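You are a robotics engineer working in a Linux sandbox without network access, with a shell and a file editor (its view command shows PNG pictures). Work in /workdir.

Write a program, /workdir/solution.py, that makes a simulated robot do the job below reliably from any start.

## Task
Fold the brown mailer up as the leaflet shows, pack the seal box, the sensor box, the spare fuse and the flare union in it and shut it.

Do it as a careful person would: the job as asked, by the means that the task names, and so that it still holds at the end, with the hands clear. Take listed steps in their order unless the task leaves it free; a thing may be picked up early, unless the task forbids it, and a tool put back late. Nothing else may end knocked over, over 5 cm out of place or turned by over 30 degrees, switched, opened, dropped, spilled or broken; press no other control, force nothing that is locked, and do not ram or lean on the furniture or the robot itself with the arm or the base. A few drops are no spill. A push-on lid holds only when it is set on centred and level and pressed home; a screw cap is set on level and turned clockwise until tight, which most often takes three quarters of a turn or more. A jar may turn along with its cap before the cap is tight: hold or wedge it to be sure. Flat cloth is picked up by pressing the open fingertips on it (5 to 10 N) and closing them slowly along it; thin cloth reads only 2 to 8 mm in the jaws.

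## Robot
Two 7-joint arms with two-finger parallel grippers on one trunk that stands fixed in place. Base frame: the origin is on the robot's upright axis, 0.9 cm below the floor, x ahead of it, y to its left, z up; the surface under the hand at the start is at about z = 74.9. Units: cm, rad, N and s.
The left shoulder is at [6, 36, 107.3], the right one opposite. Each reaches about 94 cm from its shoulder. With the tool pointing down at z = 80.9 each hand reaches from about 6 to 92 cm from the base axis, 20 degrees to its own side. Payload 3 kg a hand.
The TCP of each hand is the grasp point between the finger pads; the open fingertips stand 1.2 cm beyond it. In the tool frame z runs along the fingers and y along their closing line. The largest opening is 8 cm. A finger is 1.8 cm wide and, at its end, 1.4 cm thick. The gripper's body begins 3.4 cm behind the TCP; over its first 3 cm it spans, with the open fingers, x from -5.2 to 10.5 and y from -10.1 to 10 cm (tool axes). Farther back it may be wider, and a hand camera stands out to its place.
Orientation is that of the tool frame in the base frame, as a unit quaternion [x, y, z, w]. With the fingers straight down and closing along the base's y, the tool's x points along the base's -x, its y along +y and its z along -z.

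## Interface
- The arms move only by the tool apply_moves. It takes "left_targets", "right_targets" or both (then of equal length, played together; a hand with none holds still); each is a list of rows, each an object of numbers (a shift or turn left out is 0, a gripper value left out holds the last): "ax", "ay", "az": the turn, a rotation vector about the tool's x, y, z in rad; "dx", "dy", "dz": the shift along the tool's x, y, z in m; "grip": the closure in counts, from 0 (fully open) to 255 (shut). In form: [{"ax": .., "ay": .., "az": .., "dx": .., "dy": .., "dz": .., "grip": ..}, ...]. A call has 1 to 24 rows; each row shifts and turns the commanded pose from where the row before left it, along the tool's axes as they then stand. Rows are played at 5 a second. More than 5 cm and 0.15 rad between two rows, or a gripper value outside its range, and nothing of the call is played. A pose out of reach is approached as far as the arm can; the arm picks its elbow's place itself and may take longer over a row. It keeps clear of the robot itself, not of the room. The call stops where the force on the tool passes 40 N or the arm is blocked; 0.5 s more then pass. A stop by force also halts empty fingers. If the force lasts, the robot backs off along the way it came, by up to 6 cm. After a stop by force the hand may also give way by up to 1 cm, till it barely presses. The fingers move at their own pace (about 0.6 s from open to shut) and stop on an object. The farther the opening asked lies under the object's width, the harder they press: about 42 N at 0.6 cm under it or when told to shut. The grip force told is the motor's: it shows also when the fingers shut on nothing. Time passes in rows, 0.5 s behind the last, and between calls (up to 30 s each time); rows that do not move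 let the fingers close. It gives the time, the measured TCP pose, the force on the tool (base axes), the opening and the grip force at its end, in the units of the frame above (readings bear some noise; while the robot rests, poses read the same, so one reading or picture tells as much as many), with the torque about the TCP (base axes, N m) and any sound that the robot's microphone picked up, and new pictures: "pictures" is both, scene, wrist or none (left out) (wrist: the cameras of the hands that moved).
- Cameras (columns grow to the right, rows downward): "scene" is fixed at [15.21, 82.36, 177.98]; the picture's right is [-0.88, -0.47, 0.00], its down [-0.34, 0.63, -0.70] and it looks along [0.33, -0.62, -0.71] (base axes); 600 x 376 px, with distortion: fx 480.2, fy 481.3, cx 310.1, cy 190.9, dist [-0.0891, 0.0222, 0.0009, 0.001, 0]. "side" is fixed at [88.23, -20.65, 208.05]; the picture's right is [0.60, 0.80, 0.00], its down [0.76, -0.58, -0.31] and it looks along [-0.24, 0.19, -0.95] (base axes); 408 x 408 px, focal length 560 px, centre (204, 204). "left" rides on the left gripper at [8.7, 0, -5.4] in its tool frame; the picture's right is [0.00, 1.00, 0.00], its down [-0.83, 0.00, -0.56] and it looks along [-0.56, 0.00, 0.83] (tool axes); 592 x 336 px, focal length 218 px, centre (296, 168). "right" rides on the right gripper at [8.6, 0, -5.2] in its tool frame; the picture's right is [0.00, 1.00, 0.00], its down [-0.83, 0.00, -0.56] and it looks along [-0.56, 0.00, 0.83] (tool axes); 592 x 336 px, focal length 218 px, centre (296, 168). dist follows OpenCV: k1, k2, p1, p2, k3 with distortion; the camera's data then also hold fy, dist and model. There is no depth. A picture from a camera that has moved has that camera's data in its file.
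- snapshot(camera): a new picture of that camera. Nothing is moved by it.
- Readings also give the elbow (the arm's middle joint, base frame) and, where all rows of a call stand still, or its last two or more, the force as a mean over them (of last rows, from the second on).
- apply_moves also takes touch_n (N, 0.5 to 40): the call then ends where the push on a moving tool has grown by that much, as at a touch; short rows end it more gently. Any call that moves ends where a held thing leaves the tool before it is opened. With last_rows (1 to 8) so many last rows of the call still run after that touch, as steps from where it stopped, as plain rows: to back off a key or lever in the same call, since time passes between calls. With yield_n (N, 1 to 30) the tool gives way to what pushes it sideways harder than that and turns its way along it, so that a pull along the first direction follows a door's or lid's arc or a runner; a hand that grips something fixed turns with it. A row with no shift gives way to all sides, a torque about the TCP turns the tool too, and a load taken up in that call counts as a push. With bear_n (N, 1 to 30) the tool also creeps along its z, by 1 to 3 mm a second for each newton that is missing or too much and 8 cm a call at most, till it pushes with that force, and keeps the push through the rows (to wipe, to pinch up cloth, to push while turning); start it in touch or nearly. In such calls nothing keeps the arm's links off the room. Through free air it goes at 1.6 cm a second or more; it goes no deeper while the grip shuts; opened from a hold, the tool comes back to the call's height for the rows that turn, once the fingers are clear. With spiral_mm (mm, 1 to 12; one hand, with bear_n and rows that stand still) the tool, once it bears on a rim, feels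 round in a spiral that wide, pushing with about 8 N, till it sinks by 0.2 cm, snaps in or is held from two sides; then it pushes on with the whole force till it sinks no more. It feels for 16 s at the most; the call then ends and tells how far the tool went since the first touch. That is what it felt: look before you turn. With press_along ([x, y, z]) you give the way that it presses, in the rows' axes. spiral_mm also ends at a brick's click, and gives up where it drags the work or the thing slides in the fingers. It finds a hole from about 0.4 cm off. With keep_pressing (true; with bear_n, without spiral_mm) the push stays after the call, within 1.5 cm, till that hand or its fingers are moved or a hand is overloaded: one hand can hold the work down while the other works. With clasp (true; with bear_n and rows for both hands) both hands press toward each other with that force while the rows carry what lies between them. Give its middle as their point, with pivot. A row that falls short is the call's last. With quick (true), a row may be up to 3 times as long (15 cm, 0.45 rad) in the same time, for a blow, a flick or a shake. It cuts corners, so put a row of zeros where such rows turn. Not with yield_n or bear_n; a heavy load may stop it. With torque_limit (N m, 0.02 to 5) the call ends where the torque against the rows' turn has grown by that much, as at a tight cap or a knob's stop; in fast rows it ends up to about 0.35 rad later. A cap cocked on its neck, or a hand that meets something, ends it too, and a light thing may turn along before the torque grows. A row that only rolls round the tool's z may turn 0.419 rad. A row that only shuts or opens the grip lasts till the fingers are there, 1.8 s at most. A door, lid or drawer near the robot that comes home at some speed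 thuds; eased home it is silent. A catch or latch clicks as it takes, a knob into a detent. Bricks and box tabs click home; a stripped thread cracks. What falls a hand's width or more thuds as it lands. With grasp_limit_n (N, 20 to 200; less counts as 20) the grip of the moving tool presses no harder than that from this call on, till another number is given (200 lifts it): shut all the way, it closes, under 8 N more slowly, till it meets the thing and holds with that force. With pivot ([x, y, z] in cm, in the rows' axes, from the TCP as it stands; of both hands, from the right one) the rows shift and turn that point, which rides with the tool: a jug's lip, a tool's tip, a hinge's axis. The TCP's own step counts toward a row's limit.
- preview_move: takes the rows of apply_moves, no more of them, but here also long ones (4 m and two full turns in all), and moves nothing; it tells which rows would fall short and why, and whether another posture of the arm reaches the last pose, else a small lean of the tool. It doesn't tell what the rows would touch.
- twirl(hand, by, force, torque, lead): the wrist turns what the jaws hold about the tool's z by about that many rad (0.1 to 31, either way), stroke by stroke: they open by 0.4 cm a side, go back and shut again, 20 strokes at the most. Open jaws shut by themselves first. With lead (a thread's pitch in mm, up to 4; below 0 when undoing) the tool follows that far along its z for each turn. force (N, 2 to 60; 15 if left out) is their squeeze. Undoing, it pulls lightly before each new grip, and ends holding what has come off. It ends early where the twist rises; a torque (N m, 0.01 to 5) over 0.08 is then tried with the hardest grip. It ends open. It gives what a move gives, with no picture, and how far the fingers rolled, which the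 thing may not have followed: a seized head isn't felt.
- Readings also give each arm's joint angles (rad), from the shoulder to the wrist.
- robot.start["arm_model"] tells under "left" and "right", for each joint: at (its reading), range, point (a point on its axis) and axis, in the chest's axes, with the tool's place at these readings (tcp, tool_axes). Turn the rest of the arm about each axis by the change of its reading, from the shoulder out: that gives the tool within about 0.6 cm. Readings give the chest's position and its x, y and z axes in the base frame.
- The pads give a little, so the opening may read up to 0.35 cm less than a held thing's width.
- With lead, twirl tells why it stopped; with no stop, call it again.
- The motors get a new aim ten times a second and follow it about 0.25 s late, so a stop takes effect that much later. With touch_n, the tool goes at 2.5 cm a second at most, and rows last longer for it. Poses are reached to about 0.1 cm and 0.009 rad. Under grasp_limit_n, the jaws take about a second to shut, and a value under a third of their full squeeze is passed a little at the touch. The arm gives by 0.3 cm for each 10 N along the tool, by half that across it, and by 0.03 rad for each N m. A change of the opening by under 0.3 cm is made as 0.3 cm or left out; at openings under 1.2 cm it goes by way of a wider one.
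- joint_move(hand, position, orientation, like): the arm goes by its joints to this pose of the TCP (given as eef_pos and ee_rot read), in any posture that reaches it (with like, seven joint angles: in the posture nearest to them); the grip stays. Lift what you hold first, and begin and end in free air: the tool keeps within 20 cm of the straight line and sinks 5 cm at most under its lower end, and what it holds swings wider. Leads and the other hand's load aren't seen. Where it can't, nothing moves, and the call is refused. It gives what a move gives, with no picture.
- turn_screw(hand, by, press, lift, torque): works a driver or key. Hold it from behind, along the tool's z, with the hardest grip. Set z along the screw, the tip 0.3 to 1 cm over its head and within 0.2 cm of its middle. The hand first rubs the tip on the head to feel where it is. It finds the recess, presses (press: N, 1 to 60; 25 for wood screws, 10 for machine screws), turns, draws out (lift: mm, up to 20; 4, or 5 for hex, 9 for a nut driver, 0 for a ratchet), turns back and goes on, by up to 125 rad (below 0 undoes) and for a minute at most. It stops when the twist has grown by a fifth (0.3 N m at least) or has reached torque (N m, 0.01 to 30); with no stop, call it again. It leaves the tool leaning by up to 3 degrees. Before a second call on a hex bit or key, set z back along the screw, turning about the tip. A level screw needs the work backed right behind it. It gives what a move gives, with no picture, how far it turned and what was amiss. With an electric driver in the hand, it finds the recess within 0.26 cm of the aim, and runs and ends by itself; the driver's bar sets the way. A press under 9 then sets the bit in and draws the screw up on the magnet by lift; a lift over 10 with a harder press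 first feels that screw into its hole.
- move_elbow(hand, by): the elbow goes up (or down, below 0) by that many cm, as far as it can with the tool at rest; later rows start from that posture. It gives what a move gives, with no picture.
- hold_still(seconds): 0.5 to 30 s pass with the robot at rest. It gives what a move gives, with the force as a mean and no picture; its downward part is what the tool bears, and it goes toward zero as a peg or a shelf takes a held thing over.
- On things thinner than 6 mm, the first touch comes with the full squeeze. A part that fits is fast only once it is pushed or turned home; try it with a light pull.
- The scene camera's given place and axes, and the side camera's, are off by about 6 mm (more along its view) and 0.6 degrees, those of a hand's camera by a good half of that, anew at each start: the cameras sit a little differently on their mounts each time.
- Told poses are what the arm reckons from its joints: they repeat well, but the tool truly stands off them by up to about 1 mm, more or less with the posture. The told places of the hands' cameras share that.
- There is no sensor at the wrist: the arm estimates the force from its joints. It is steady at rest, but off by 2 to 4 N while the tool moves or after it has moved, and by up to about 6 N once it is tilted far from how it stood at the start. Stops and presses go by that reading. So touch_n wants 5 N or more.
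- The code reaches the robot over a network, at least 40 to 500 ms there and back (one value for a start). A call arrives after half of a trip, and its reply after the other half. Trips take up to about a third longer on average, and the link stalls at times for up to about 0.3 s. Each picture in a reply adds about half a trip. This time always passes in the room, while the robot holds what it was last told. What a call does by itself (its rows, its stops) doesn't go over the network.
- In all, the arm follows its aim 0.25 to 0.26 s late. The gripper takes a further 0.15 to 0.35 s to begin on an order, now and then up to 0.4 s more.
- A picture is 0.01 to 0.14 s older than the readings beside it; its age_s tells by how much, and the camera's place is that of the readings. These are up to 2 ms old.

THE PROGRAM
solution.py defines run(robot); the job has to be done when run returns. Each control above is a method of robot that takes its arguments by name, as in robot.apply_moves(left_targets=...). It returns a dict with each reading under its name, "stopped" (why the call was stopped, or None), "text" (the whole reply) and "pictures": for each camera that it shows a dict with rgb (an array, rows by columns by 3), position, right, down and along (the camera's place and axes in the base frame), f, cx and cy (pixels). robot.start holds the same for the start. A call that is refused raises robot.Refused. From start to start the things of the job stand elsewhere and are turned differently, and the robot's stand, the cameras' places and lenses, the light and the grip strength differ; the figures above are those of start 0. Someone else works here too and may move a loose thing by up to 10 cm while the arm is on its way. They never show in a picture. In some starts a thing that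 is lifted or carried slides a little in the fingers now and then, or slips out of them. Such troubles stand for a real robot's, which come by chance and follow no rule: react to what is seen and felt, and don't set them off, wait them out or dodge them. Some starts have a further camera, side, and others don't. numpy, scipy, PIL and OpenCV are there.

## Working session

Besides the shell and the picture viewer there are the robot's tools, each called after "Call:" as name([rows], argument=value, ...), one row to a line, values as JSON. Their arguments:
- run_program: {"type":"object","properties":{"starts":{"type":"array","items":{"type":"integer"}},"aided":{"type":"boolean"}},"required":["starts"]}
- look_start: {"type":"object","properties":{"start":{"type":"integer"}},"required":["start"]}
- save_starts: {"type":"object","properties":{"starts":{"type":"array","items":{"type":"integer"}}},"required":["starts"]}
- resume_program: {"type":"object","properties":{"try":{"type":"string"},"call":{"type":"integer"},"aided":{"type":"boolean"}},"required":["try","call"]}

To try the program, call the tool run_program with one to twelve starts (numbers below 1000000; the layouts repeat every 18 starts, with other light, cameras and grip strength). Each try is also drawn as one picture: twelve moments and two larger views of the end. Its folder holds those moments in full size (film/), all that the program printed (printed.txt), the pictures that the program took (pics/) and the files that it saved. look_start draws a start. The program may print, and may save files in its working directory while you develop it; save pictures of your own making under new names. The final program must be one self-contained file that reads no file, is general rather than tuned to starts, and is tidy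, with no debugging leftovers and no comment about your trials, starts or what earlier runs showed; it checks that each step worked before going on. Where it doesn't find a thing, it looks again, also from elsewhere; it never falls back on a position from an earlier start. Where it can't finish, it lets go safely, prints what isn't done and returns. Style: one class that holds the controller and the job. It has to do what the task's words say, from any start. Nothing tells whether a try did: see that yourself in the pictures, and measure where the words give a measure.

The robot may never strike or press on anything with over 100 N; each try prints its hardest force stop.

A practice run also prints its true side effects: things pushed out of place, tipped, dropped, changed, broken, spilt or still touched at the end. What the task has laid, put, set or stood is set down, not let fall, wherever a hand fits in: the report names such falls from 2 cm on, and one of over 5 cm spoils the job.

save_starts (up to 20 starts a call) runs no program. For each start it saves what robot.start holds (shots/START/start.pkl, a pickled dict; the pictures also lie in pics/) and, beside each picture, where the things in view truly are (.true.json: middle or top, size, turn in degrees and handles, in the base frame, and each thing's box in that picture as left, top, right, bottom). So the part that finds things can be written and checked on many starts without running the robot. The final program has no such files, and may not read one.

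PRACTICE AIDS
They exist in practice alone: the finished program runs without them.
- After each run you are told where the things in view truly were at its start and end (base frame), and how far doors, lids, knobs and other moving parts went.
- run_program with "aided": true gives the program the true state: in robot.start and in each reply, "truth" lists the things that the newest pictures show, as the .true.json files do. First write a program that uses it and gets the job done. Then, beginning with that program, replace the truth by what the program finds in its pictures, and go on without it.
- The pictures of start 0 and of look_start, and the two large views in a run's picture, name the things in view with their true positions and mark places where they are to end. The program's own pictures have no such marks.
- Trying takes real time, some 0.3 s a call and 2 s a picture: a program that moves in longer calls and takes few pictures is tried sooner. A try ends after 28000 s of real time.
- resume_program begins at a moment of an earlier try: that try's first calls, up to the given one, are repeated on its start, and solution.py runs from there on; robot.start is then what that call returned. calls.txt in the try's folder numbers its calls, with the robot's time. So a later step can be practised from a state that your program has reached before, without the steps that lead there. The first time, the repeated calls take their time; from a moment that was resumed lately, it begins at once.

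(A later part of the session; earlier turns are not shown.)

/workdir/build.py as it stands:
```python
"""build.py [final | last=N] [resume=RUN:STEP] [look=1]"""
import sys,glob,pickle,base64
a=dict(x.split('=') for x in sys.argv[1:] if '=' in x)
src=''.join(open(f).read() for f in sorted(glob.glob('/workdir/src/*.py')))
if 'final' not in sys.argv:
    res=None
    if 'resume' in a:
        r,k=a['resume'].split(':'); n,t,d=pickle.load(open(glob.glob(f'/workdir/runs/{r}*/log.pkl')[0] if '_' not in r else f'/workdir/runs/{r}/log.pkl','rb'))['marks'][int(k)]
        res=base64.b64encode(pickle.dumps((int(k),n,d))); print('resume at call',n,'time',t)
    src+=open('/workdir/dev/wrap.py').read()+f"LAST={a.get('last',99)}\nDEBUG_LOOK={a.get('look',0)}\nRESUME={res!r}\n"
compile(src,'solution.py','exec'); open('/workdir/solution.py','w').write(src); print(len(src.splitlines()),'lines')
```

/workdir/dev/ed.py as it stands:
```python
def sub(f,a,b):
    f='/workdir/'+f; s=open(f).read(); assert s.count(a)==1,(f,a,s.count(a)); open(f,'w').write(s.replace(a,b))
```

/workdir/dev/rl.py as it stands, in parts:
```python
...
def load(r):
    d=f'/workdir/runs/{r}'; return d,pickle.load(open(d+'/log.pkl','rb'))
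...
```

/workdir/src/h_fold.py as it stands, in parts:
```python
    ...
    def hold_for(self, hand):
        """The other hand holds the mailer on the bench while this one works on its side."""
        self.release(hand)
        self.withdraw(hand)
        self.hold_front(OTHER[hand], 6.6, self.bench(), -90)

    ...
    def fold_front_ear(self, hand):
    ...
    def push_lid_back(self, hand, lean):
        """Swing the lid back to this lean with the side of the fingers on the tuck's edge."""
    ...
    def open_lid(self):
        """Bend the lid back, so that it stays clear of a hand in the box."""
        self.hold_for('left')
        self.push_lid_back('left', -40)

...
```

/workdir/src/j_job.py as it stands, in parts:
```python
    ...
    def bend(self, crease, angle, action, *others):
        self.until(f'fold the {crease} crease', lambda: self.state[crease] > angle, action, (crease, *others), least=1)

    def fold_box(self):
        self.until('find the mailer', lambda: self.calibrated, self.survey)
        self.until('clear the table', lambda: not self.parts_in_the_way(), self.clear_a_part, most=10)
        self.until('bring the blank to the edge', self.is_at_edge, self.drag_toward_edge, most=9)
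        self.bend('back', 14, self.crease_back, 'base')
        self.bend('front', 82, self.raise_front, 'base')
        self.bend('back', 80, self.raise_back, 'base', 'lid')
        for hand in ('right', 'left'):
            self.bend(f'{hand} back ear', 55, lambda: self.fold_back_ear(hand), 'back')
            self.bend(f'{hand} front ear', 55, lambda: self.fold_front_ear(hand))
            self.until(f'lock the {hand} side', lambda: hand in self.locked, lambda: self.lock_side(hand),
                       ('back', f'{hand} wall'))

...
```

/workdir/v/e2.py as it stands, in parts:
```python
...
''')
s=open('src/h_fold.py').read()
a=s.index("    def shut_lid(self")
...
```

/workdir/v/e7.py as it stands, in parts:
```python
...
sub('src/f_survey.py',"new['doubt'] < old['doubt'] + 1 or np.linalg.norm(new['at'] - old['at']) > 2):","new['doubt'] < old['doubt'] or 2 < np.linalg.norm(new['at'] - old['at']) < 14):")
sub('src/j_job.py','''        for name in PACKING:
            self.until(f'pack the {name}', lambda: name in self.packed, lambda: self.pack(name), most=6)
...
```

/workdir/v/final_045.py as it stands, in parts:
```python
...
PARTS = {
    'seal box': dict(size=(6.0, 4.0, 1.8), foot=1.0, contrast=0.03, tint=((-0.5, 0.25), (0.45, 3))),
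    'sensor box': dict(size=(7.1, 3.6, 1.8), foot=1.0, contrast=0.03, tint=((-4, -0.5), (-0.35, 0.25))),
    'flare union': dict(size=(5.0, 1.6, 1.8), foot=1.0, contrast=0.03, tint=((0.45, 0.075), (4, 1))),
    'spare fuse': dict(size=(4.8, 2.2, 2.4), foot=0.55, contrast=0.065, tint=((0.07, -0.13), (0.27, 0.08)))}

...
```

View /workdir/v/end.png

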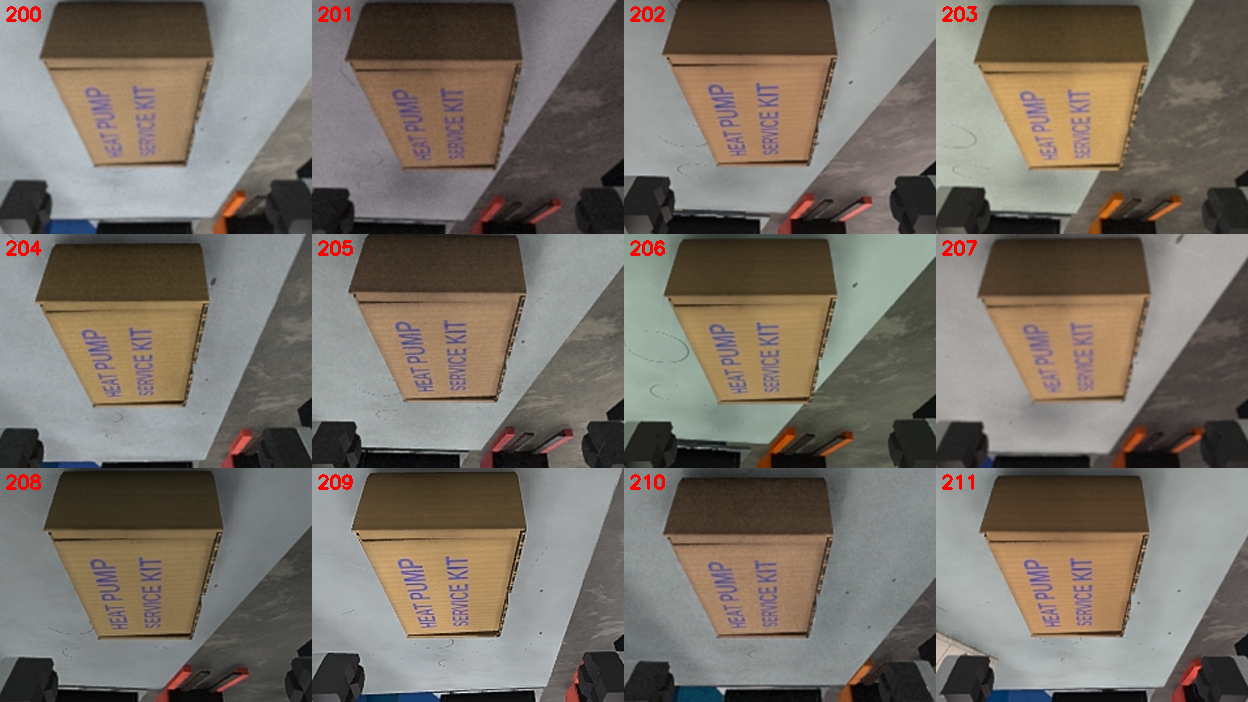

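```bash
cd /workdir && ls runs | head -8; ls runs/001*/pics runs/002*/pics 2>/dev/null | head -40; python - <<'EOF'
import cv2,glob,numpy as np
t=[cv2.resize(cv2.imread(f),(300,188)) for s in range(18) for f in sorted(glob.glob(f'/workdir/shots/{s}/pics/*scene.png'))[:1]]
while len(t)%5: t.append(0*t[0])
cv2.imwrite('/workdir/v/sc.png',np.vstack([np.hstack(t[i:i+5]) for i in range(0,len(t),5)]))
EOF
```

```text
002_start0
003_start0
004_start3
005_start3
006_start3
007_start3
008_start3
009_start3
runs/002_start0/pics:
000_left.json
000_left.png
000_right.json
000_right.png
000_scene.json
000_scene.png
000_side.json
000_side.png
001_left.json
001_left.png
001_right.json
001_right.png
001_scene.json
001_scene.png
002_right.json
002_right.png
003_right.json
003_right.png
004_right.json
004_right.png
006_right.json
006_right.png
007_right.json
007_right.png
008_right.json
008_right.png
010_left.json
010_left.png
010_right.json
010_right.png
010_scene.json
010_scene.png
011_left.json
011_left.png
011_right.json
011_right.png
011_scene.json
011_scene.png
012_left.json
```

View /workdir/v/sc.png

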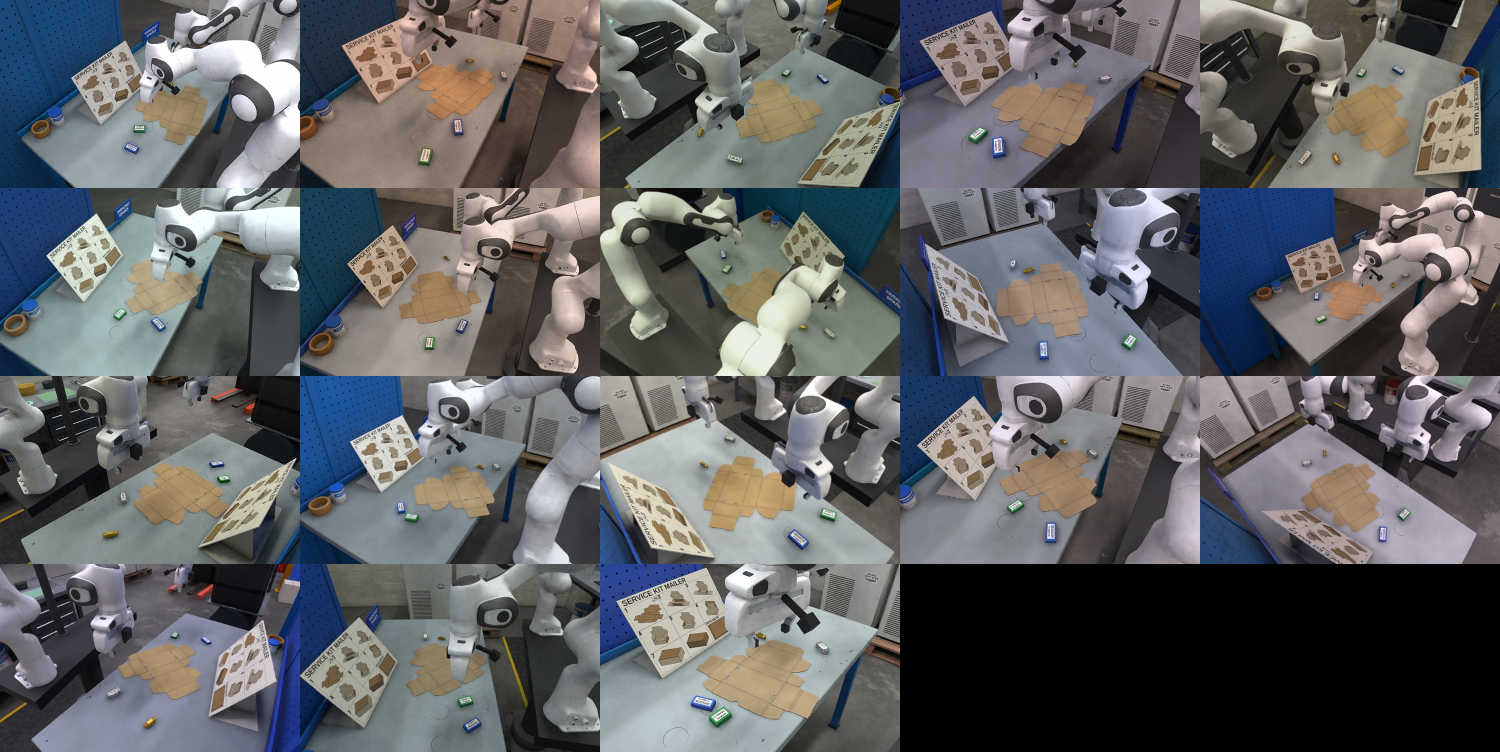

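```bash
cd /workdir && python - <<'EOF'
import cv2,glob,numpy as np
t=[cv2.imread(f'/workdir/runs/002_start0/pics/00{i}_right.png') for i in (2,3,4,6,7,8)]
cv2.imwrite('/workdir/v/lf.png',np.vstack([np.hstack(t[i:i+2]) for i in range(0,6,2)]))
EOF
```

```text
(no output)
```

View /workdir/v/lf.png

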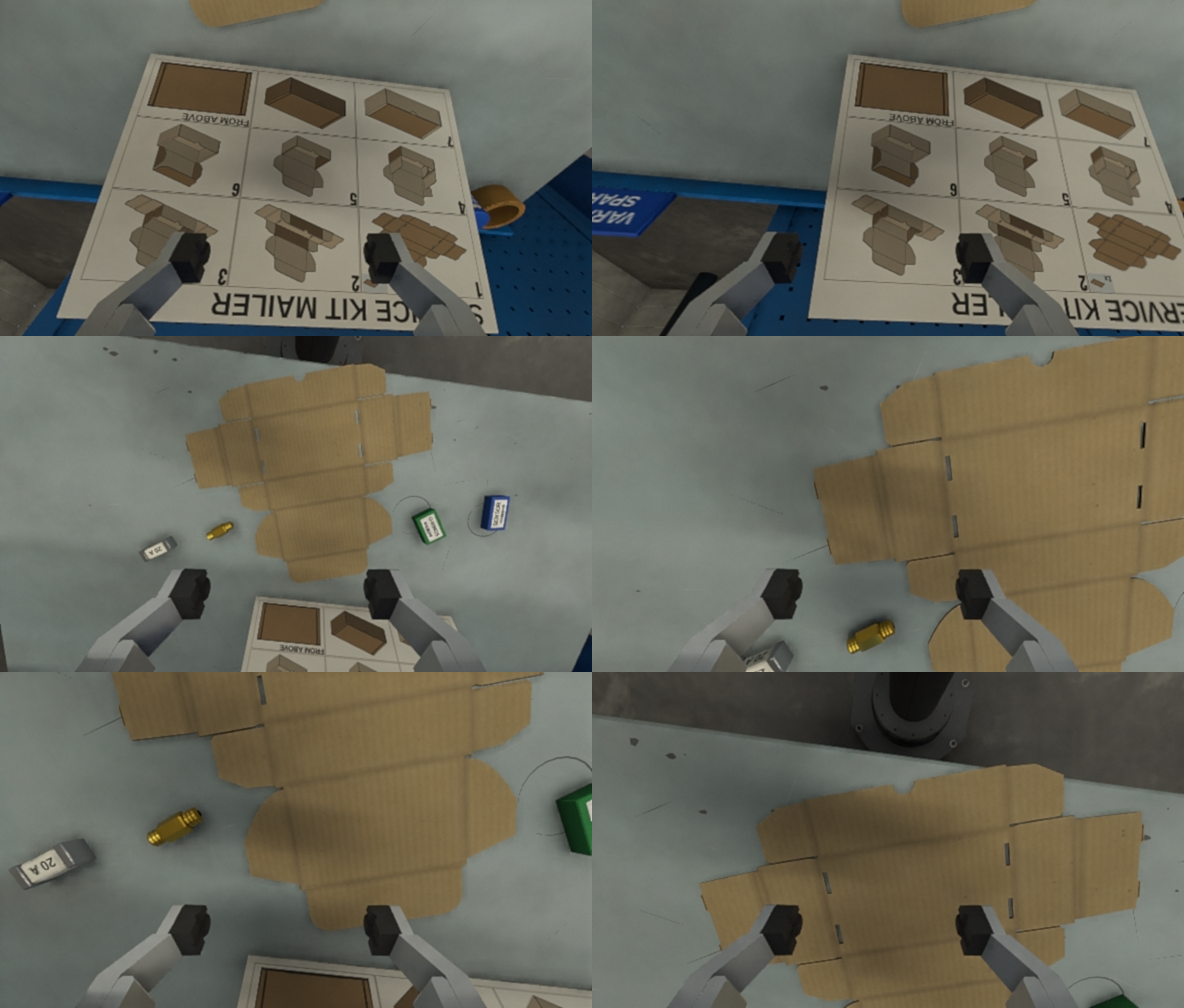

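```bash
cd /workdir && python - <<'EOF'
import sys; sys.path.insert(0,'dev')
from ed import sub
sub('src/j_job.py',"""            self.bend(f'{hand} front ear', 55, lambda: self.fold_front_ear(hand))
""","""            self.bend(f'{hand} front ear', 55, lambda: self.fold_front_ear(hand))
        for hand in ('left', 'right'):
""")
sub('src/h_fold.py',"""        self.hold_for('left')
        self.push_lid_back('left', -40)""","""        self.hold_for('right')
        self.push_lid_back('right', -40)""")
import glob,json,collections,pickle
S=collections.defaultdict(dict)
for f in glob.glob('shots/*/pics/*.true.json'):
    T=json.load(open(f)); T=T if isinstance(T,list) else T.get('things',T)
    for t in T:
        if t['name'] in ('seal box','sensor box','spare fuse','flare union'): S[t['name']][f.split('/')[1]]=(t.get('tilt'),tuple(t['size']))
for f in glob.glob('runs/04[23]*/log.pkl'):
    L=pickle.load(open(f,'rb'))
    for lk in L['looks'][:4]:
        for n,t in lk['truth'].items():
            if n in S: S[n][f.split('start')[1].split('/')[0]]=(t.get('tilt'),tuple(t['size']))
import numpy as np
for n,v in S.items():
    sz=np.array([x[1] for x in v.values()]); print(n,len(v),collections.Counter(x[0] for x in v.values()),sz.min(0),sz.max(0))
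EOF
python build.py look=1
```

```text
seal box 40 Counter({0: 40}) [5.6 3.7 1.7] [6.4 4.3 1.9]
sensor box 40 Counter({0: 40}) [6.5 3.4 1.7] [7.6 3.9 1.9]
spare fuse 40 Counter({0: 40}) [6.2 2.4 2.4] [6.2 2.4 2.4]
flare union 40 Counter({0: 40}) [5.2 2.  1.8] [6.  2.3 2.1]
1579 lines
```

Call:
run_program(starts=[212,213,214,215,216,217], aided=true)

```text
start 212: the program ran to its end; ended at 1006 s after 469 calls; force stops 0; side effects: none; picture: runs/046_start212/film.png
truly, at the start (base frame, cm): brown mailer middle [67.0, -4.6, 75.1], turned -21.0 degrees; seal box middle [61.7, 34.0, 75.9], turned -10.0 degrees; brown mailer inside top [67.1, -4.3, 75.2], turned -21.0 degrees; sensor box middle [76.8, 30.2, 75.8], turned 28.0 degrees; spare fuse middle [66.8, -31.6, 76.1], turned -37.0 degrees; flare union middle [53.6, -28.2, 75.8], turned 49.0 degrees; brown mailer front wall middle [64.0, -12.7, 75.1], turned to 0.0 degrees (shut 90.0, open 0.0); brown mailer right front ear middle [75.2, -16.8, 75.1], turned to -0.0 degrees (shut 90.0, open 0.0); brown mailer left lid wing middle [62.8, 15.2, 75.1], turned to 0.0 degrees (shut 90.0, open 0.0); brown mailer left front ear middle [52.8, -8.4, 75.1], turned to -0.0 degrees (shut 90.0, open 0.0); brown mailer left back ear middle [58.7, 7.5, 75.1], turned to 0.0 degrees (shut 90.0, open 0.0); brown mailer right outer wall middle [79.0, -9.1, 75.1], turned to -0.0 degrees (shut 90.0, open 0.0); brown mailer tuck flap middle [75.8, 18.9, 75.1], turned to -0.0 degrees (shut 90.0, open 0.0); brown mailer right wall top middle [82.0, -10.3, 75.1], turned to 0.0 degrees (shut 90.0, open 0.0); brown mailer left outer wall middle [55.0, -0.2, 75.1], turned to -0.0 degrees (shut 90.0,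 open 0.0); brown mailer lid middle [73.0, 11.3, 75.1], turned to -0.0 degrees (shut 90.0, open 0.0)
truly, at the end (base frame, cm): brown mailer middle [54.8, 0.3, 75.1], turned -90.0 degrees; seal box middle [55.4, 5.5, 76.2], turned 0.0 degrees; brown mailer inside top [55.2, 0.3, 75.2], turned -90.0 degrees; sensor box middle [55.2, -2.4, 76.1], turned 0.0 degrees; spare fuse middle [55.3, 1.5, 76.4], turned 0.0 degrees; flare union middle [55.4, -5.8, 76.1], turned 0.0 degrees; brown mailer left wall top middle [54.9, 9.8, 81.0], turned to 82.9 degrees (shut 90.0, open 0.0); brown mailer right wall top middle [54.8, -9.2, 81.0], turned to 88.9 degrees (shut 90.0, open 0.0); brown mailer left outer wall middle [54.9, 10.1, 78.0], turned to 89.6 degrees (shut 90.0, open 0.0); brown mailer right outer wall middle [54.8, -9.6, 78.0], turned to 89.5 degrees (shut 90.0, open 0.0); brown mailer left lid wing middle [54.9, 8.7, 78.6], turned to 96.4 degrees (shut 90.0, open 0.0); brown mailer left inner wall middle [54.9, 9.4, 78.1], turned to 96.3 degrees (shut 90.0, open 0.0); brown mailer left front ear middle [51.7, 9.8, 77.9], turned to 89.5 degrees (shut 90.0, open 0.0); brown mailer right lid wing middle [54.9, -8.2, 78.6], turned to 95.7 degrees (shut 90.0, open 0.0); brown mailer right inner wall middle [54.8, -8.9, 78.1], turned to 90.4 degrees (shut 90.0, open 0.0); brown mailer right front ear middle [51.6, -9.2, 77.9], turned to 89.5 degrees (shut 90.0, open 0.0)
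truly, parts that move: brown mailer front wall turns from 90 (shut) to 0 (open) degrees: 0 at the start, -0.1 to 157.4 on the way, 89.4 at the end; brown mailer right front ear turns from 90 (shut) to 0 (open) degrees: -0 at the start, -67.1 to 151 on the way, 89.5 at the end; brown mailer left lid wing turns from 90 (shut) to 0 (open) degrees: 0 at the start, 0 to 172 on the way, 96.4 at the end; brown mailer left front ear turns from 90 (shut) to 0 (open) degrees: -0 at the start, -63.5 to 149 on the way, 89.5 at the end; brown mailer left back ear turns from 90 (shut) to 0 (open) degrees: 0 at the start, -53.3 to 131.5 on the way, 89.5 at the end; brown mailer right outer wall turns from 90 (shut) to 0 (open) degrees: -0 at the start, -0 to 90.5 on the way, 89.5 at the end; brown mailer tuck flap turns from 90 (shut) to 0 (open) degrees: -0 at the start, -2.6 to 110.5 on the way, 88.2 at the end; brown mailer right wall top turns from 90 (shut) to 0 (open) degrees: 0 at the start, 0 to 99.3 on the way, 88.9 at the end
The mailer is folded, packed and shut.

start 213: the program ran to its end; ended at 880 s after 440 calls; force stops 0; side effects: none; picture: runs/046_start213/film.png
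truly, at the start (base frame, cm): brown mailer middle [55.8, 0.0, 73.3], turned -130.0 degrees; seal box middle [56.6, 26.6, 74.0], turned 91.0 degrees; brown mailer inside top [56.1, -0.2, 73.5], turned -130.0 degrees; sensor box middle [76.9, 28.3, 74.0], turned 139.0 degrees; spare fuse middle [46.3, -31.1, 74.4], turned -119.0 degrees; flare union middle [67.2, -38.1, 74.2], turned -117.0 degrees; brown mailer right lid wing middle [62.0, -19.3, 73.3], turned to 0.0 degrees (shut 90.0, open 0.0); brown mailer right back ear middle [54.6, -14.6, 73.3], turned to 0.0 degrees (shut 90.0, open 0.0); brown mailer lid middle [68.9, -10.9, 73.3], turned to -0.0 degrees (shut 90.0, open 0.0); brown mailer back wall middle [62.4, -5.5, 73.3], turned to -0.0 degrees (shut 90.0, open 0.0); brown mailer right outer wall middle [47.6, -9.8, 73.3], turned to -0.0 degrees (shut 90.0, open 0.0); brown mailer right wall top middle [45.5, -12.3, 73.3], turned to 0.0 degrees (shut 90.0, open 0.0); brown mailer tuck flap middle [75.1, -16.1, 73.3], turned to -0.0 degrees (shut 90.0, open 0.0); brown mailer right inner wall middle [43.4, -14.7, 73.3], turned to 0.0 degrees (shut 90.0, open 0.0); brown mailer left inner wall middle [68.3, 14.8, 73.3], turned to 0.0 degrees (shut 90.0, open 0.0); brown mailer left wall top middle [66.2, 12.4, 73.3], turned to 0.0 degrees (shut 90.0, open 0.0)
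truly, at the end (base frame, cm): brown mailer middle [54.7, -1.0, 73.3], turned -90.0 degrees; seal box middle [55.1, 4.6, 74.3], turned -180.0 degrees; brown mailer inside top [55.1, -1.0, 73.5], turned -90.0 degrees; sensor box middle [55.3, -4.4, 74.3], turned 179.0 degrees; spare fuse middle [55.5, -0.3, 74.7], turned -180.0 degrees; brown mailer right wall top middle [54.8, -10.5, 79.3], turned to 78.6 degrees (shut 90.0, open 0.0); brown mailer left wall top middle [54.7, 8.6, 79.2], turned to 89.0 degrees (shut 90.0, open 0.0); brown mailer right outer wall middle [54.8, -10.8, 76.3], turned to 89.6 degrees (shut 90.0, open 0.0); brown mailer right lid wing middle [54.8, -9.5, 76.8], turned to 95.3 degrees (shut 90.0, open 0.0); brown mailer right inner wall middle [54.8, -10.1, 76.4], turned to 100.6 degrees (shut 90.0, open 0.0); brown mailer right front ear middle [51.6, -10.5, 76.2], turned to 89.5 degrees (shut 90.0, open 0.0); brown mailer left outer wall middle [54.7, 8.9, 76.3], turned to 89.4 degrees (shut 90.0, open 0.0); brown mailer right back ear middle [57.9, -10.5, 76.1], turned to 89.5 degrees (shut 90.0, open 0.0); brown mailer left lid wing middle [54.8, 7.5, 76.8], turned to 96.0 degrees (shut 90.0, open 0.0); brown mailer left inner wall middle [54.7, 8.2, 76.3], turned to 90.3 degrees (shut 90.0, open 0.0); brown mailer left front ear middle [51.5, 8.5, 76.2], turned to 89.5 degrees (shut 90.0, open 0.0)
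truly, parts that move: brown mailer right lid wing turns from 90 (shut) to 0 (open) degrees: 0 at the start, 0 to 172 on the way, 95.3 at the end; brown mailer right back ear turns from 90 (shut) to 0 (open) degrees: 0 at the start, -53.9 to 149.2 on the way, 89.5 at the end; brown mailer lid turns from 90 (shut) to 0 (open) degrees: -0 at the start, -38 to 91.1 on the way, 91.1 at the end; brown mailer back wall turns from 90 (shut) to 0 (open) degrees: -0 at the start, -0 to 154.7 on the way, 91.3 at the end; brown mailer right outer wall turns from 90 (shut) to 0 (open) degrees: -0 at the start, -0 to 90.5 on the way, 89.6 at the end; brown mailer right wall top turns from 90 (shut) to 0 (open) degrees: 0 at the start, -0.1 to 79.5 on the way, 78.6 at the end; brown mailer tuck flap turns from 90 (shut) to 0 (open) degrees: -0 at the start, -2.6 to 114 on the way, 88.5 at the end; brown mailer right inner wall turns from 90 (shut) to 0 (open) degrees: 0 at the start, -0.1 to 125 on the way, 100.6 at the end
The mailer is folded, packed and shut.

start 214: the program ran to its end; ended at 872 s after 438 calls; force stops 0; side effects: none; picture: runs/046_start214/film.png
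truly, at the start (base frame, cm): brown mailer middle [57.0, 19.2, 73.7], turned -134.0 degrees; seal box middle [46.0, 37.6, 74.4], turned -149.0 degrees; brown mailer inside top [57.3, 19.0, 73.8], turned -134.0 degrees; sensor box middle [41.5, 49.0, 74.5], turned 46.0 degrees; spare fuse middle [79.2, -9.0, 74.7], turned 109.0 degrees; flare union middle [68.9, -9.9, 74.5], turned 175.0 degrees; brown mailer front wall middle [50.8, 25.2, 73.7], turned to 0.0 degrees (shut 90.0, open 0.0); brown mailer left front ear middle [59.3, 33.7, 73.7], turned to -0.0 degrees (shut 90.0, open 0.0); brown mailer right front ear middle [42.6, 16.5, 73.7], turned to -0.0 degrees (shut 90.0, open 0.0); brown mailer left outer wall middle [65.9, 28.4, 73.7], turned to -0.0 degrees (shut 90.0, open 0.0); brown mailer right lid wing middle [61.8, -0.5, 73.7], turned to 0.0 degrees (shut 90.0, open 0.0); brown mailer left wall top middle [68.2, 30.8, 73.7], turned to 0.0 degrees (shut 90.0, open 0.0); brown mailer right outer wall middle [48.1, 10.0, 73.7], turned to -0.0 degrees (shut 90.0, open 0.0); brown mailer right back ear middle [54.8, 4.7, 73.7], turned to 0.0 degrees (shut 90.0, open 0.0); brown mailer left inner wall middle [70.4, 33.1, 73.7], turned to 0.0 degrees (shut 90.0, open 0.0); brown mailer right wall top middle [45.8, 7.7, 73.7], turned to 0.0 degrees (shut 90.0, open 0.0)
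truly, at the end (base frame, cm): brown mailer middle [54.6, 3.9, 73.7], turned -90.0 degrees; brown mailer inside top [55.0, 3.9, 73.8], turned -90.0 degrees; sensor box middle [54.9, 0.7, 74.8], turned 0.0 degrees; spare fuse middle [55.0, 4.5, 75.0], turned -180.0 degrees; flare union middle [55.3, -2.8, 74.8], turned -176.0 degrees; brown mailer left wall top middle [54.6, 13.4, 79.6], turned to 88.7 degrees (shut 90.0, open 0.0); brown mailer right wall top middle [54.7, -5.6, 79.6], turned to 82.1 degrees (shut 90.0, open 0.0); brown mailer left outer wall middle [54.6, 13.7, 76.6], turned to 89.4 degrees (shut 90.0, open 0.0); brown mailer left lid wing middle [54.6, 12.4, 77.2], turned to 95.7 degrees (shut 90.0, open 0.0); brown mailer left inner wall middle [54.6, 13.0, 76.7], turned to 90.6 degrees (shut 90.0, open 0.0); brown mailer left front ear middle [51.4, 13.4, 76.5], turned to 89.5 degrees (shut 90.0, open 0.0); brown mailer left back ear middle [62.5, 14.3, 76.5], turned to -70.9 degrees (shut 90.0, open 0.0); brown mailer right outer wall middle [54.7, -6.0, 76.6], turned to 89.6 degrees (shut 90.0, open 0.0); brown mailer right inner wall middle [54.7, -5.3, 76.8], turned to 97.1 degrees (shut 90.0, open 0.0); brown mailer right lid wing middle [54.7, -4.6, 77.2], turned to 96.0 degrees (shut 90.0, open 0.0); brown mailer right front ear middle [51.5, -5.7, 76.5], turned to 89.5 degrees (shut 90.0, open 0.0)
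truly, parts that move: brown mailer front wall turns from 90 (shut) to 0 (open) degrees: 0 at the start, 0 to 157.3 on the way, 89.2 at the end; brown mailer left front ear turns from 90 (shut) to 0 (open) degrees: -0 at the start, -63.6 to 149.5 on the way, 89.5 at the end; brown mailer right front ear turns from 90 (shut) to 0 (open) degrees: -0 at the start, -66.9 to 149.1 on the way, 89.5 at the end; brown mailer left outer wall turns from 90 (shut) to 0 (open) degrees: -0 at the start, -0 to 90.5 on the way, 89.4 at the end; brown mailer right lid wing turns from 90 (shut) to 0 (open) degrees: 0 at the start, 0 to 172 on the way, 96 at the end; brown mailer left wall top turns from 90 (shut) to 0 (open) degrees: 0 at the start, -0.2 to 99 on the way, 88.7 at the end; brown mailer right outer wall turns from 90 (shut) to 0 (open) degrees: -0 at the start, -0 to 90.4 on the way, 89.6 at the end; brown mailer right back ear turns from 90 (shut) to 0 (open) degrees: 0 at the start, -53.5 to 150.7 on the way, 89.5 at the end
While trying to clear the table: it found no way there; nothing moved
The mailer is folded, packed and shut.

start 215: the program ran to its end; ended at 898 s after 455 calls; force stops 0; side effects: none; picture: runs/046_start215/film.png
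truly, at the start (base frame, cm): brown mailer middle [60.6, 22.9, 74.2], turned -161.0 degrees; seal box middle [54.7, 40.6, 75.1], turned -85.0 degrees; brown mailer inside top [60.7, 22.5, 74.4], turned -161.0 degrees; sensor box middle [62.7, 41.8, 75.0], turned 33.0 degrees; spare fuse middle [57.2, -11.4, 75.3], turned 165.0 degrees; flare union middle [80.9, 1.7, 75.1], turned -177.0 degrees; brown mailer right lid wing middle [55.7, 3.2, 74.2], turned to 0.0 degrees (shut 90.0, open 0.0); brown mailer right back ear middle [51.9, 11.1, 74.2], turned to 0.0 degrees (shut 90.0, open 0.0); brown mailer right front ear middle [46.5, 27.1, 74.2], turned to -0.0 degrees (shut 90.0, open 0.0); brown mailer front wall middle [57.8, 31.0, 74.2], turned to 0.0 degrees (shut 90.0, open 0.0); brown mailer tuck flap middle [68.6, -0.9, 74.2], turned to -0.0 degrees (shut 90.0, open 0.0); brown mailer lid middle [66.0, 6.7, 74.2], turned to -0.0 degrees (shut 90.0, open 0.0); brown mailer right inner wall middle [42.3, 16.8, 74.2], turned to 0.0 degrees (shut 90.0, open 0.0); brown mailer right wall top middle [45.3, 17.8, 74.2], turned to 0.0 degrees (shut 90.0, open 0.0); brown mailer right outer wall middle [48.4, 18.8, 74.2], turned to -0.0 degrees (shut 90.0, open 0.0); brown mailer back wall middle [63.3, 14.7, 74.2], turned to -0.0 degrees (shut 90.0, open 0.0)
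truly, at the end (base frame, cm): brown mailer middle [54.4, 3.6, 74.2], turned -90.0 degrees; seal box middle [54.8, 8.9, 75.4], turned -1.0 degrees; brown mailer inside top [54.8, 3.6, 74.4], turned -90.0 degrees; sensor box middle [54.6, 0.8, 75.3], turned 1.0 degrees; spare fuse middle [55.0, 4.6, 75.6], turned -180.0 degrees; flare union middle [54.7, -2.5, 75.4], turned 180.0 degrees; brown mailer left wall top middle [54.5, 13.2, 80.2], turned to 88.4 degrees (shut 90.0, open 0.0); brown mailer right wall top middle [54.3, -5.9, 80.2], turned to 79.0 degrees (shut 90.0, open 0.0); brown mailer left outer wall middle [54.5, 13.5, 77.2], turned to 89.4 degrees (shut 90.0, open 0.0); brown mailer left lid wing middle [54.5, 12.1, 77.8], turned to 94.7 degrees (shut 90.0, open 0.0); brown mailer left inner wall middle [54.5, 12.8, 77.3], turned to 90.9 degrees (shut 90.0, open 0.0); brown mailer left front ear middle [51.3, 13.2, 77.1], turned to 89.5 degrees (shut 90.0, open 0.0); brown mailer left back ear middle [62.4, 13.9, 77.1], turned to -70.8 degrees (shut 90.0, open 0.0); brown mailer right outer wall middle [54.3, -6.2, 77.2], turned to 89.6 degrees (shut 90.0, open 0.0); brown mailer right inner wall middle [54.3, -5.5, 77.4], turned to 100.2 degrees (shut 90.0, open 0.0); brown mailer right lid wing middle [54.4, -4.9, 77.8], turned to 94.6 degrees (shut 90.0, open 0.0)
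truly, parts that move: brown mailer right lid wing turns from 90 (shut) to 0 (open) degrees: 0 at the start, 0 to 172 on the way, 94.6 at the end; brown mailer right back ear turns from 90 (shut) to 0 (open) degrees: 0 at the start, -53.5 to 149.2 on the way, 89.5 at the end; brown mailer right front ear turns from 90 (shut) to 0 (open) degrees: -0 at the start, -65.6 to 152.8 on the way, 89.5 at the end; brown mailer front wall turns from 90 (shut) to 0 (open) degrees: 0 at the start, 0 to 156.9 on the way, 89.2 at the end; brown mailer tuck flap turns from 90 (shut) to 0 (open) degrees: -0 at the start, -2.4 to 106.1 on the way, 88.3 at the end; brown mailer lid turns from 90 (shut) to 0 (open) degrees: -0 at the start, -35.9 to 91.2 on the way, 91.2 at the end; brown mailer right inner wall turns from 90 (shut) to 0 (open) degrees: 0 at the start, -0.1 to 123.3 on the way, 100.2 at the end; brown mailer right wall top turns from 90 (shut) to 0 (open) degrees: 0 at the start, -0.1 to 79.4 on the way, 79 at the end
The mailer is folded, packed and shut.

start 216: the program ran to its end; ended at 1074 s after 477 calls; force stops 0; side effects: none; picture: runs/046_start216/film.png
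truly, at the start (base frame, cm): brown mailer middle [43.8, -5.4, 75.0], turned -80.0 degrees; seal box middle [59.6, 18.1, 75.8], turned 28.0 degrees; brown mailer inside top [44.2, -5.3, 75.2], turned -80.0 degrees; sensor box middle [56.8, 30.5, 75.8], turned -178.0 degrees; spare fuse middle [64.4, -35.0, 76.1], turned -64.0 degrees; flare union middle [60.7, -22.6, 75.8], turned 119.0 degrees; brown mailer right wall top middle [46.5, -21.3, 75.0], turned to 0.0 degrees (shut 90.0, open 0.0); brown mailer right inner wall middle [47.1, -24.4, 75.0], turned to 0.0 degrees (shut 90.0, open 0.0); brown mailer right outer wall middle [46.0, -18.0, 75.0], turned to -0.0 degrees (shut 90.0, open 0.0); brown mailer right back ear middle [54.2, -15.8, 75.0], turned to 0.0 degrees (shut 90.0, open 0.0); brown mailer right front ear middle [37.5, -18.6, 75.0], turned to -0.0 degrees (shut 90.0, open 0.0); brown mailer left lid wing middle [58.9, 8.2, 75.0], turned to 0.0 degrees (shut 90.0, open 0.0); brown mailer right lid wing middle [62.5, -13.2, 75.0], turned to 0.0 degrees (shut 90.0, open 0.0); brown mailer back wall middle [52.3, -4.0, 75.0], turned to -0.0 degrees (shut 90.0, open 0.0); brown mailer front wall middle [35.4, -6.9, 75.0], turned to 0.0 degrees (shut 90.0, open 0.0); brown mailer left back ear middle [50.1, 7.8, 75.0], turned to 0.0 degrees (shut 90.0, open 0.0)
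truly, at the end (base frame, cm): brown mailer middle [54.7, -1.3, 75.0], turned -91.0 degrees; brown mailer inside top [55.1, -1.3, 75.2], turned -91.0 degrees; sensor box middle [55.0, -4.3, 76.1], turned 179.0 degrees; spare fuse middle [54.8, -0.5, 76.4], turned 0.0 degrees; flare union middle [55.4, -7.4, 76.1], turned -180.0 degrees; brown mailer right wall top middle [54.6, -10.8, 80.9], turned to 89.0 degrees (shut 90.0, open 0.0); brown mailer left wall top middle [54.8, 8.2, 80.9], turned to 87.6 degrees (shut 90.0, open 0.0); brown mailer right outer wall middle [54.6, -11.1, 78.0], turned to 89.5 degrees (shut 90.0, open 0.0); brown mailer right lid wing middle [54.6, -9.8, 78.5], turned to 95.8 degrees (shut 90.0, open 0.0); brown mailer right inner wall middle [54.6, -10.4, 78.0], turned to 90.3 degrees (shut 90.0, open 0.0); brown mailer right front ear middle [51.4, -10.8, 77.9], turned to 89.5 degrees (shut 90.0, open 0.0); brown mailer left outer wall middle [54.8, 8.6, 78.0], turned to 89.5 degrees (shut 90.0, open 0.0); brown mailer right back ear middle [57.7, -10.8, 77.8], turned to 89.5 degrees (shut 90.0, open 0.0); brown mailer left lid wing middle [54.8, 7.1, 78.6], turned to 98.2 degrees (shut 90.0, open 0.0); brown mailer left inner wall middle [54.8, 7.9, 78.1], turned to 91.7 degrees (shut 90.0, open 0.0); brown mailer left front ear middle [51.6, 8.3, 77.9], turned to 89.5 degrees (shut 90.0, open 0.0)
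truly, parts that move: brown mailer right wall top turns from 90 (shut) to 0 (open) degrees: 0 at the start, -0.1 to 99.4 on the way, 89 at the end; brown mailer right inner wall turns from 90 (shut) to 0 (open) degrees: 0 at the start, 0 to 105.2 on the way, 90.3 at the end; brown mailer right outer wall turns from 90 (shut) to 0 (open) degrees: -0 at the start, -0 to 90.5 on the way, 89.5 at the end; brown mailer right back ear turns from 90 (shut) to 0 (open) degrees: 0 at the start, -52.6 to 152.2 on the way, 89.5 at the end; brown mailer right front ear turns from 90 (shut) to 0 (open) degrees: -0 at the start, -66.8 to 150.1 on the way, 89.5 at the end; brown mailer left lid wing turns from 90 (shut) to 0 (open) degrees: 0 at the start, 0 to 172 on the way, 98.2 at the end; brown mailer right lid wing turns from 90 (shut) to 0 (open) degrees: 0 at the start, 0 to 172 on the way, 95.8 at the end; brown mailer back wall turns from 90 (shut) to 0 (open) degrees: -0 at the start, -0 to 154.3 on the way, 91.2 at the end
While trying to pack the parts: stopped in row 5 (left hand): the held thing left the tool; the commanded pose is now the measured one
The mailer is folded, packed and shut.

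start 217: the program ran to its end; ended at 890 s after 431 calls; force stops 0; side effects: none; picture: runs/046_start217/film.png
truly, at the start (base frame, cm): brown mailer middle [54.2, 0.3, 73.7], turned -102.0 degrees; seal box middle [49.9, 41.9, 74.5], turned -70.0 degrees; brown mailer inside top [54.6, 0.3, 73.8], turned -102.0 degrees; sensor box middle [45.8, 23.8, 74.4], turned 123.0 degrees; spare fuse middle [39.8, -20.0, 74.7], turned -58.0 degrees; flare union middle [62.8, -25.7, 74.4], turned 22.0 degrees; brown mailer right inner wall middle [50.3, -18.6, 73.7], turned to 0.0 degrees (shut 90.0, open 0.0); brown mailer right wall top middle [50.9, -15.4, 73.7], turned to 0.0 degrees (shut 90.0, open 0.0); brown mailer right outer wall middle [51.6, -12.2, 73.7], turned to -0.0 degrees (shut 90.0, open 0.0); brown mailer right back ear middle [60.1, -13.1, 73.7], turned to 0.0 degrees (shut 90.0, open 0.0); brown mailer right front ear middle [43.5, -9.7, 73.7], turned to -0.0 degrees (shut 90.0, open 0.0); brown mailer right lid wing middle [68.8, -13.8, 73.7], turned to 0.0 degrees (shut 90.0, open 0.0); brown mailer left inner wall middle [58.2, 19.2, 73.7], turned to 0.0 degrees (shut 90.0, open 0.0); brown mailer left front ear middle [48.4, 13.8, 73.7], turned to -0.0 degrees (shut 90.0, open 0.0); brown mailer left wall top middle [57.5, 16.1, 73.7], turned to 0.0 degrees (shut 90.0, open 0.0); brown mailer left outer wall middle [56.8, 12.9, 73.7], turned to -0.0 degrees (shut 90.0, open 0.0)
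truly, at the end (base frame, cm): brown mailer middle [54.7, 0.3, 73.7], turned -90.0 degrees; seal box middle [55.2, 5.5, 74.8], turned 0.0 degrees; brown mailer inside top [55.1, 0.3, 73.8], turned -90.0 degrees; sensor box middle [55.2, -2.4, 74.7], turned -180.0 degrees; spare fuse middle [55.1, 1.6, 75.0], turned 1.0 degrees; flare union middle [55.3, -6.0, 74.7], turned 1.0 degrees; brown mailer left wall top middle [54.6, 9.8, 79.7], turned to 78.9 degrees (shut 90.0, open 0.0); brown mailer right wall top middle [54.8, -9.3, 79.6], turned to 88.7 degrees (shut 90.0, open 0.0); brown mailer left outer wall middle [54.6, 10.1, 76.7], turned to 89.6 degrees (shut 90.0, open 0.0); brown mailer right outer wall middle [54.8, -9.6, 76.7], turned to 89.5 degrees (shut 90.0, open 0.0); brown mailer left inner wall middle [54.6, 9.4, 76.8], turned to 100.3 degrees (shut 90.0, open 0.0); brown mailer left lid wing middle [54.7, 8.7, 77.2], turned to 96.3 degrees (shut 90.0, open 0.0); brown mailer left front ear middle [51.4, 9.7, 76.5], turned to 89.5 degrees (shut 90.0, open 0.0); brown mailer right lid wing middle [54.8, -8.2, 77.2], turned to 95.8 degrees (shut 90.0, open 0.0); brown mailer right front ear middle [51.6, -9.3, 76.5], turned to 89.5 degrees (shut 90.0, open 0.0); brown mailer right inner wall middle [54.8, -8.9, 76.7], turned to 90.6 degrees (shut 90.0, open 0.0)
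truly, parts that move: brown mailer right inner wall turns from 90 (shut) to 0 (open) degrees: 0 at the start, 0 to 107.7 on the way, 90.6 at the end; brown mailer right wall top turns from 90 (shut) to 0 (open) degrees: 0 at the start, 0 to 99.3 on the way, 88.7 at the end; brown mailer right outer wall turns from 90 (shut) to 0 (open) degrees: -0 at the start, -0 to 90.4 on the way, 89.5 at the end; brown mailer right back ear turns from 90 (shut) to 0 (open) degrees: 0 at the start, -52.5 to 153 on the way, 89.5 at the end; brown mailer right front ear turns from 90 (shut) to 0 (open) degrees: -0 at the start, -66.7 to 150.1 on the way, 89.5 at the end; brown mailer right lid wing turns from 90 (shut) to 0 (open) degrees: 0 at the start, 0 to 172 on the way, 95.8 at the end; brown mailer left inner wall turns from 90 (shut) to 0 (open) degrees: 0 at the start, 0 to 122.9 on the way, 100.3 at the end; brown mailer left front ear turns from 90 (shut) to 0 (open) degrees: -0 at the start, -62.8 to 149.7 on the way, 89.5 at the end
The mailer is folded, packed and shut.
```

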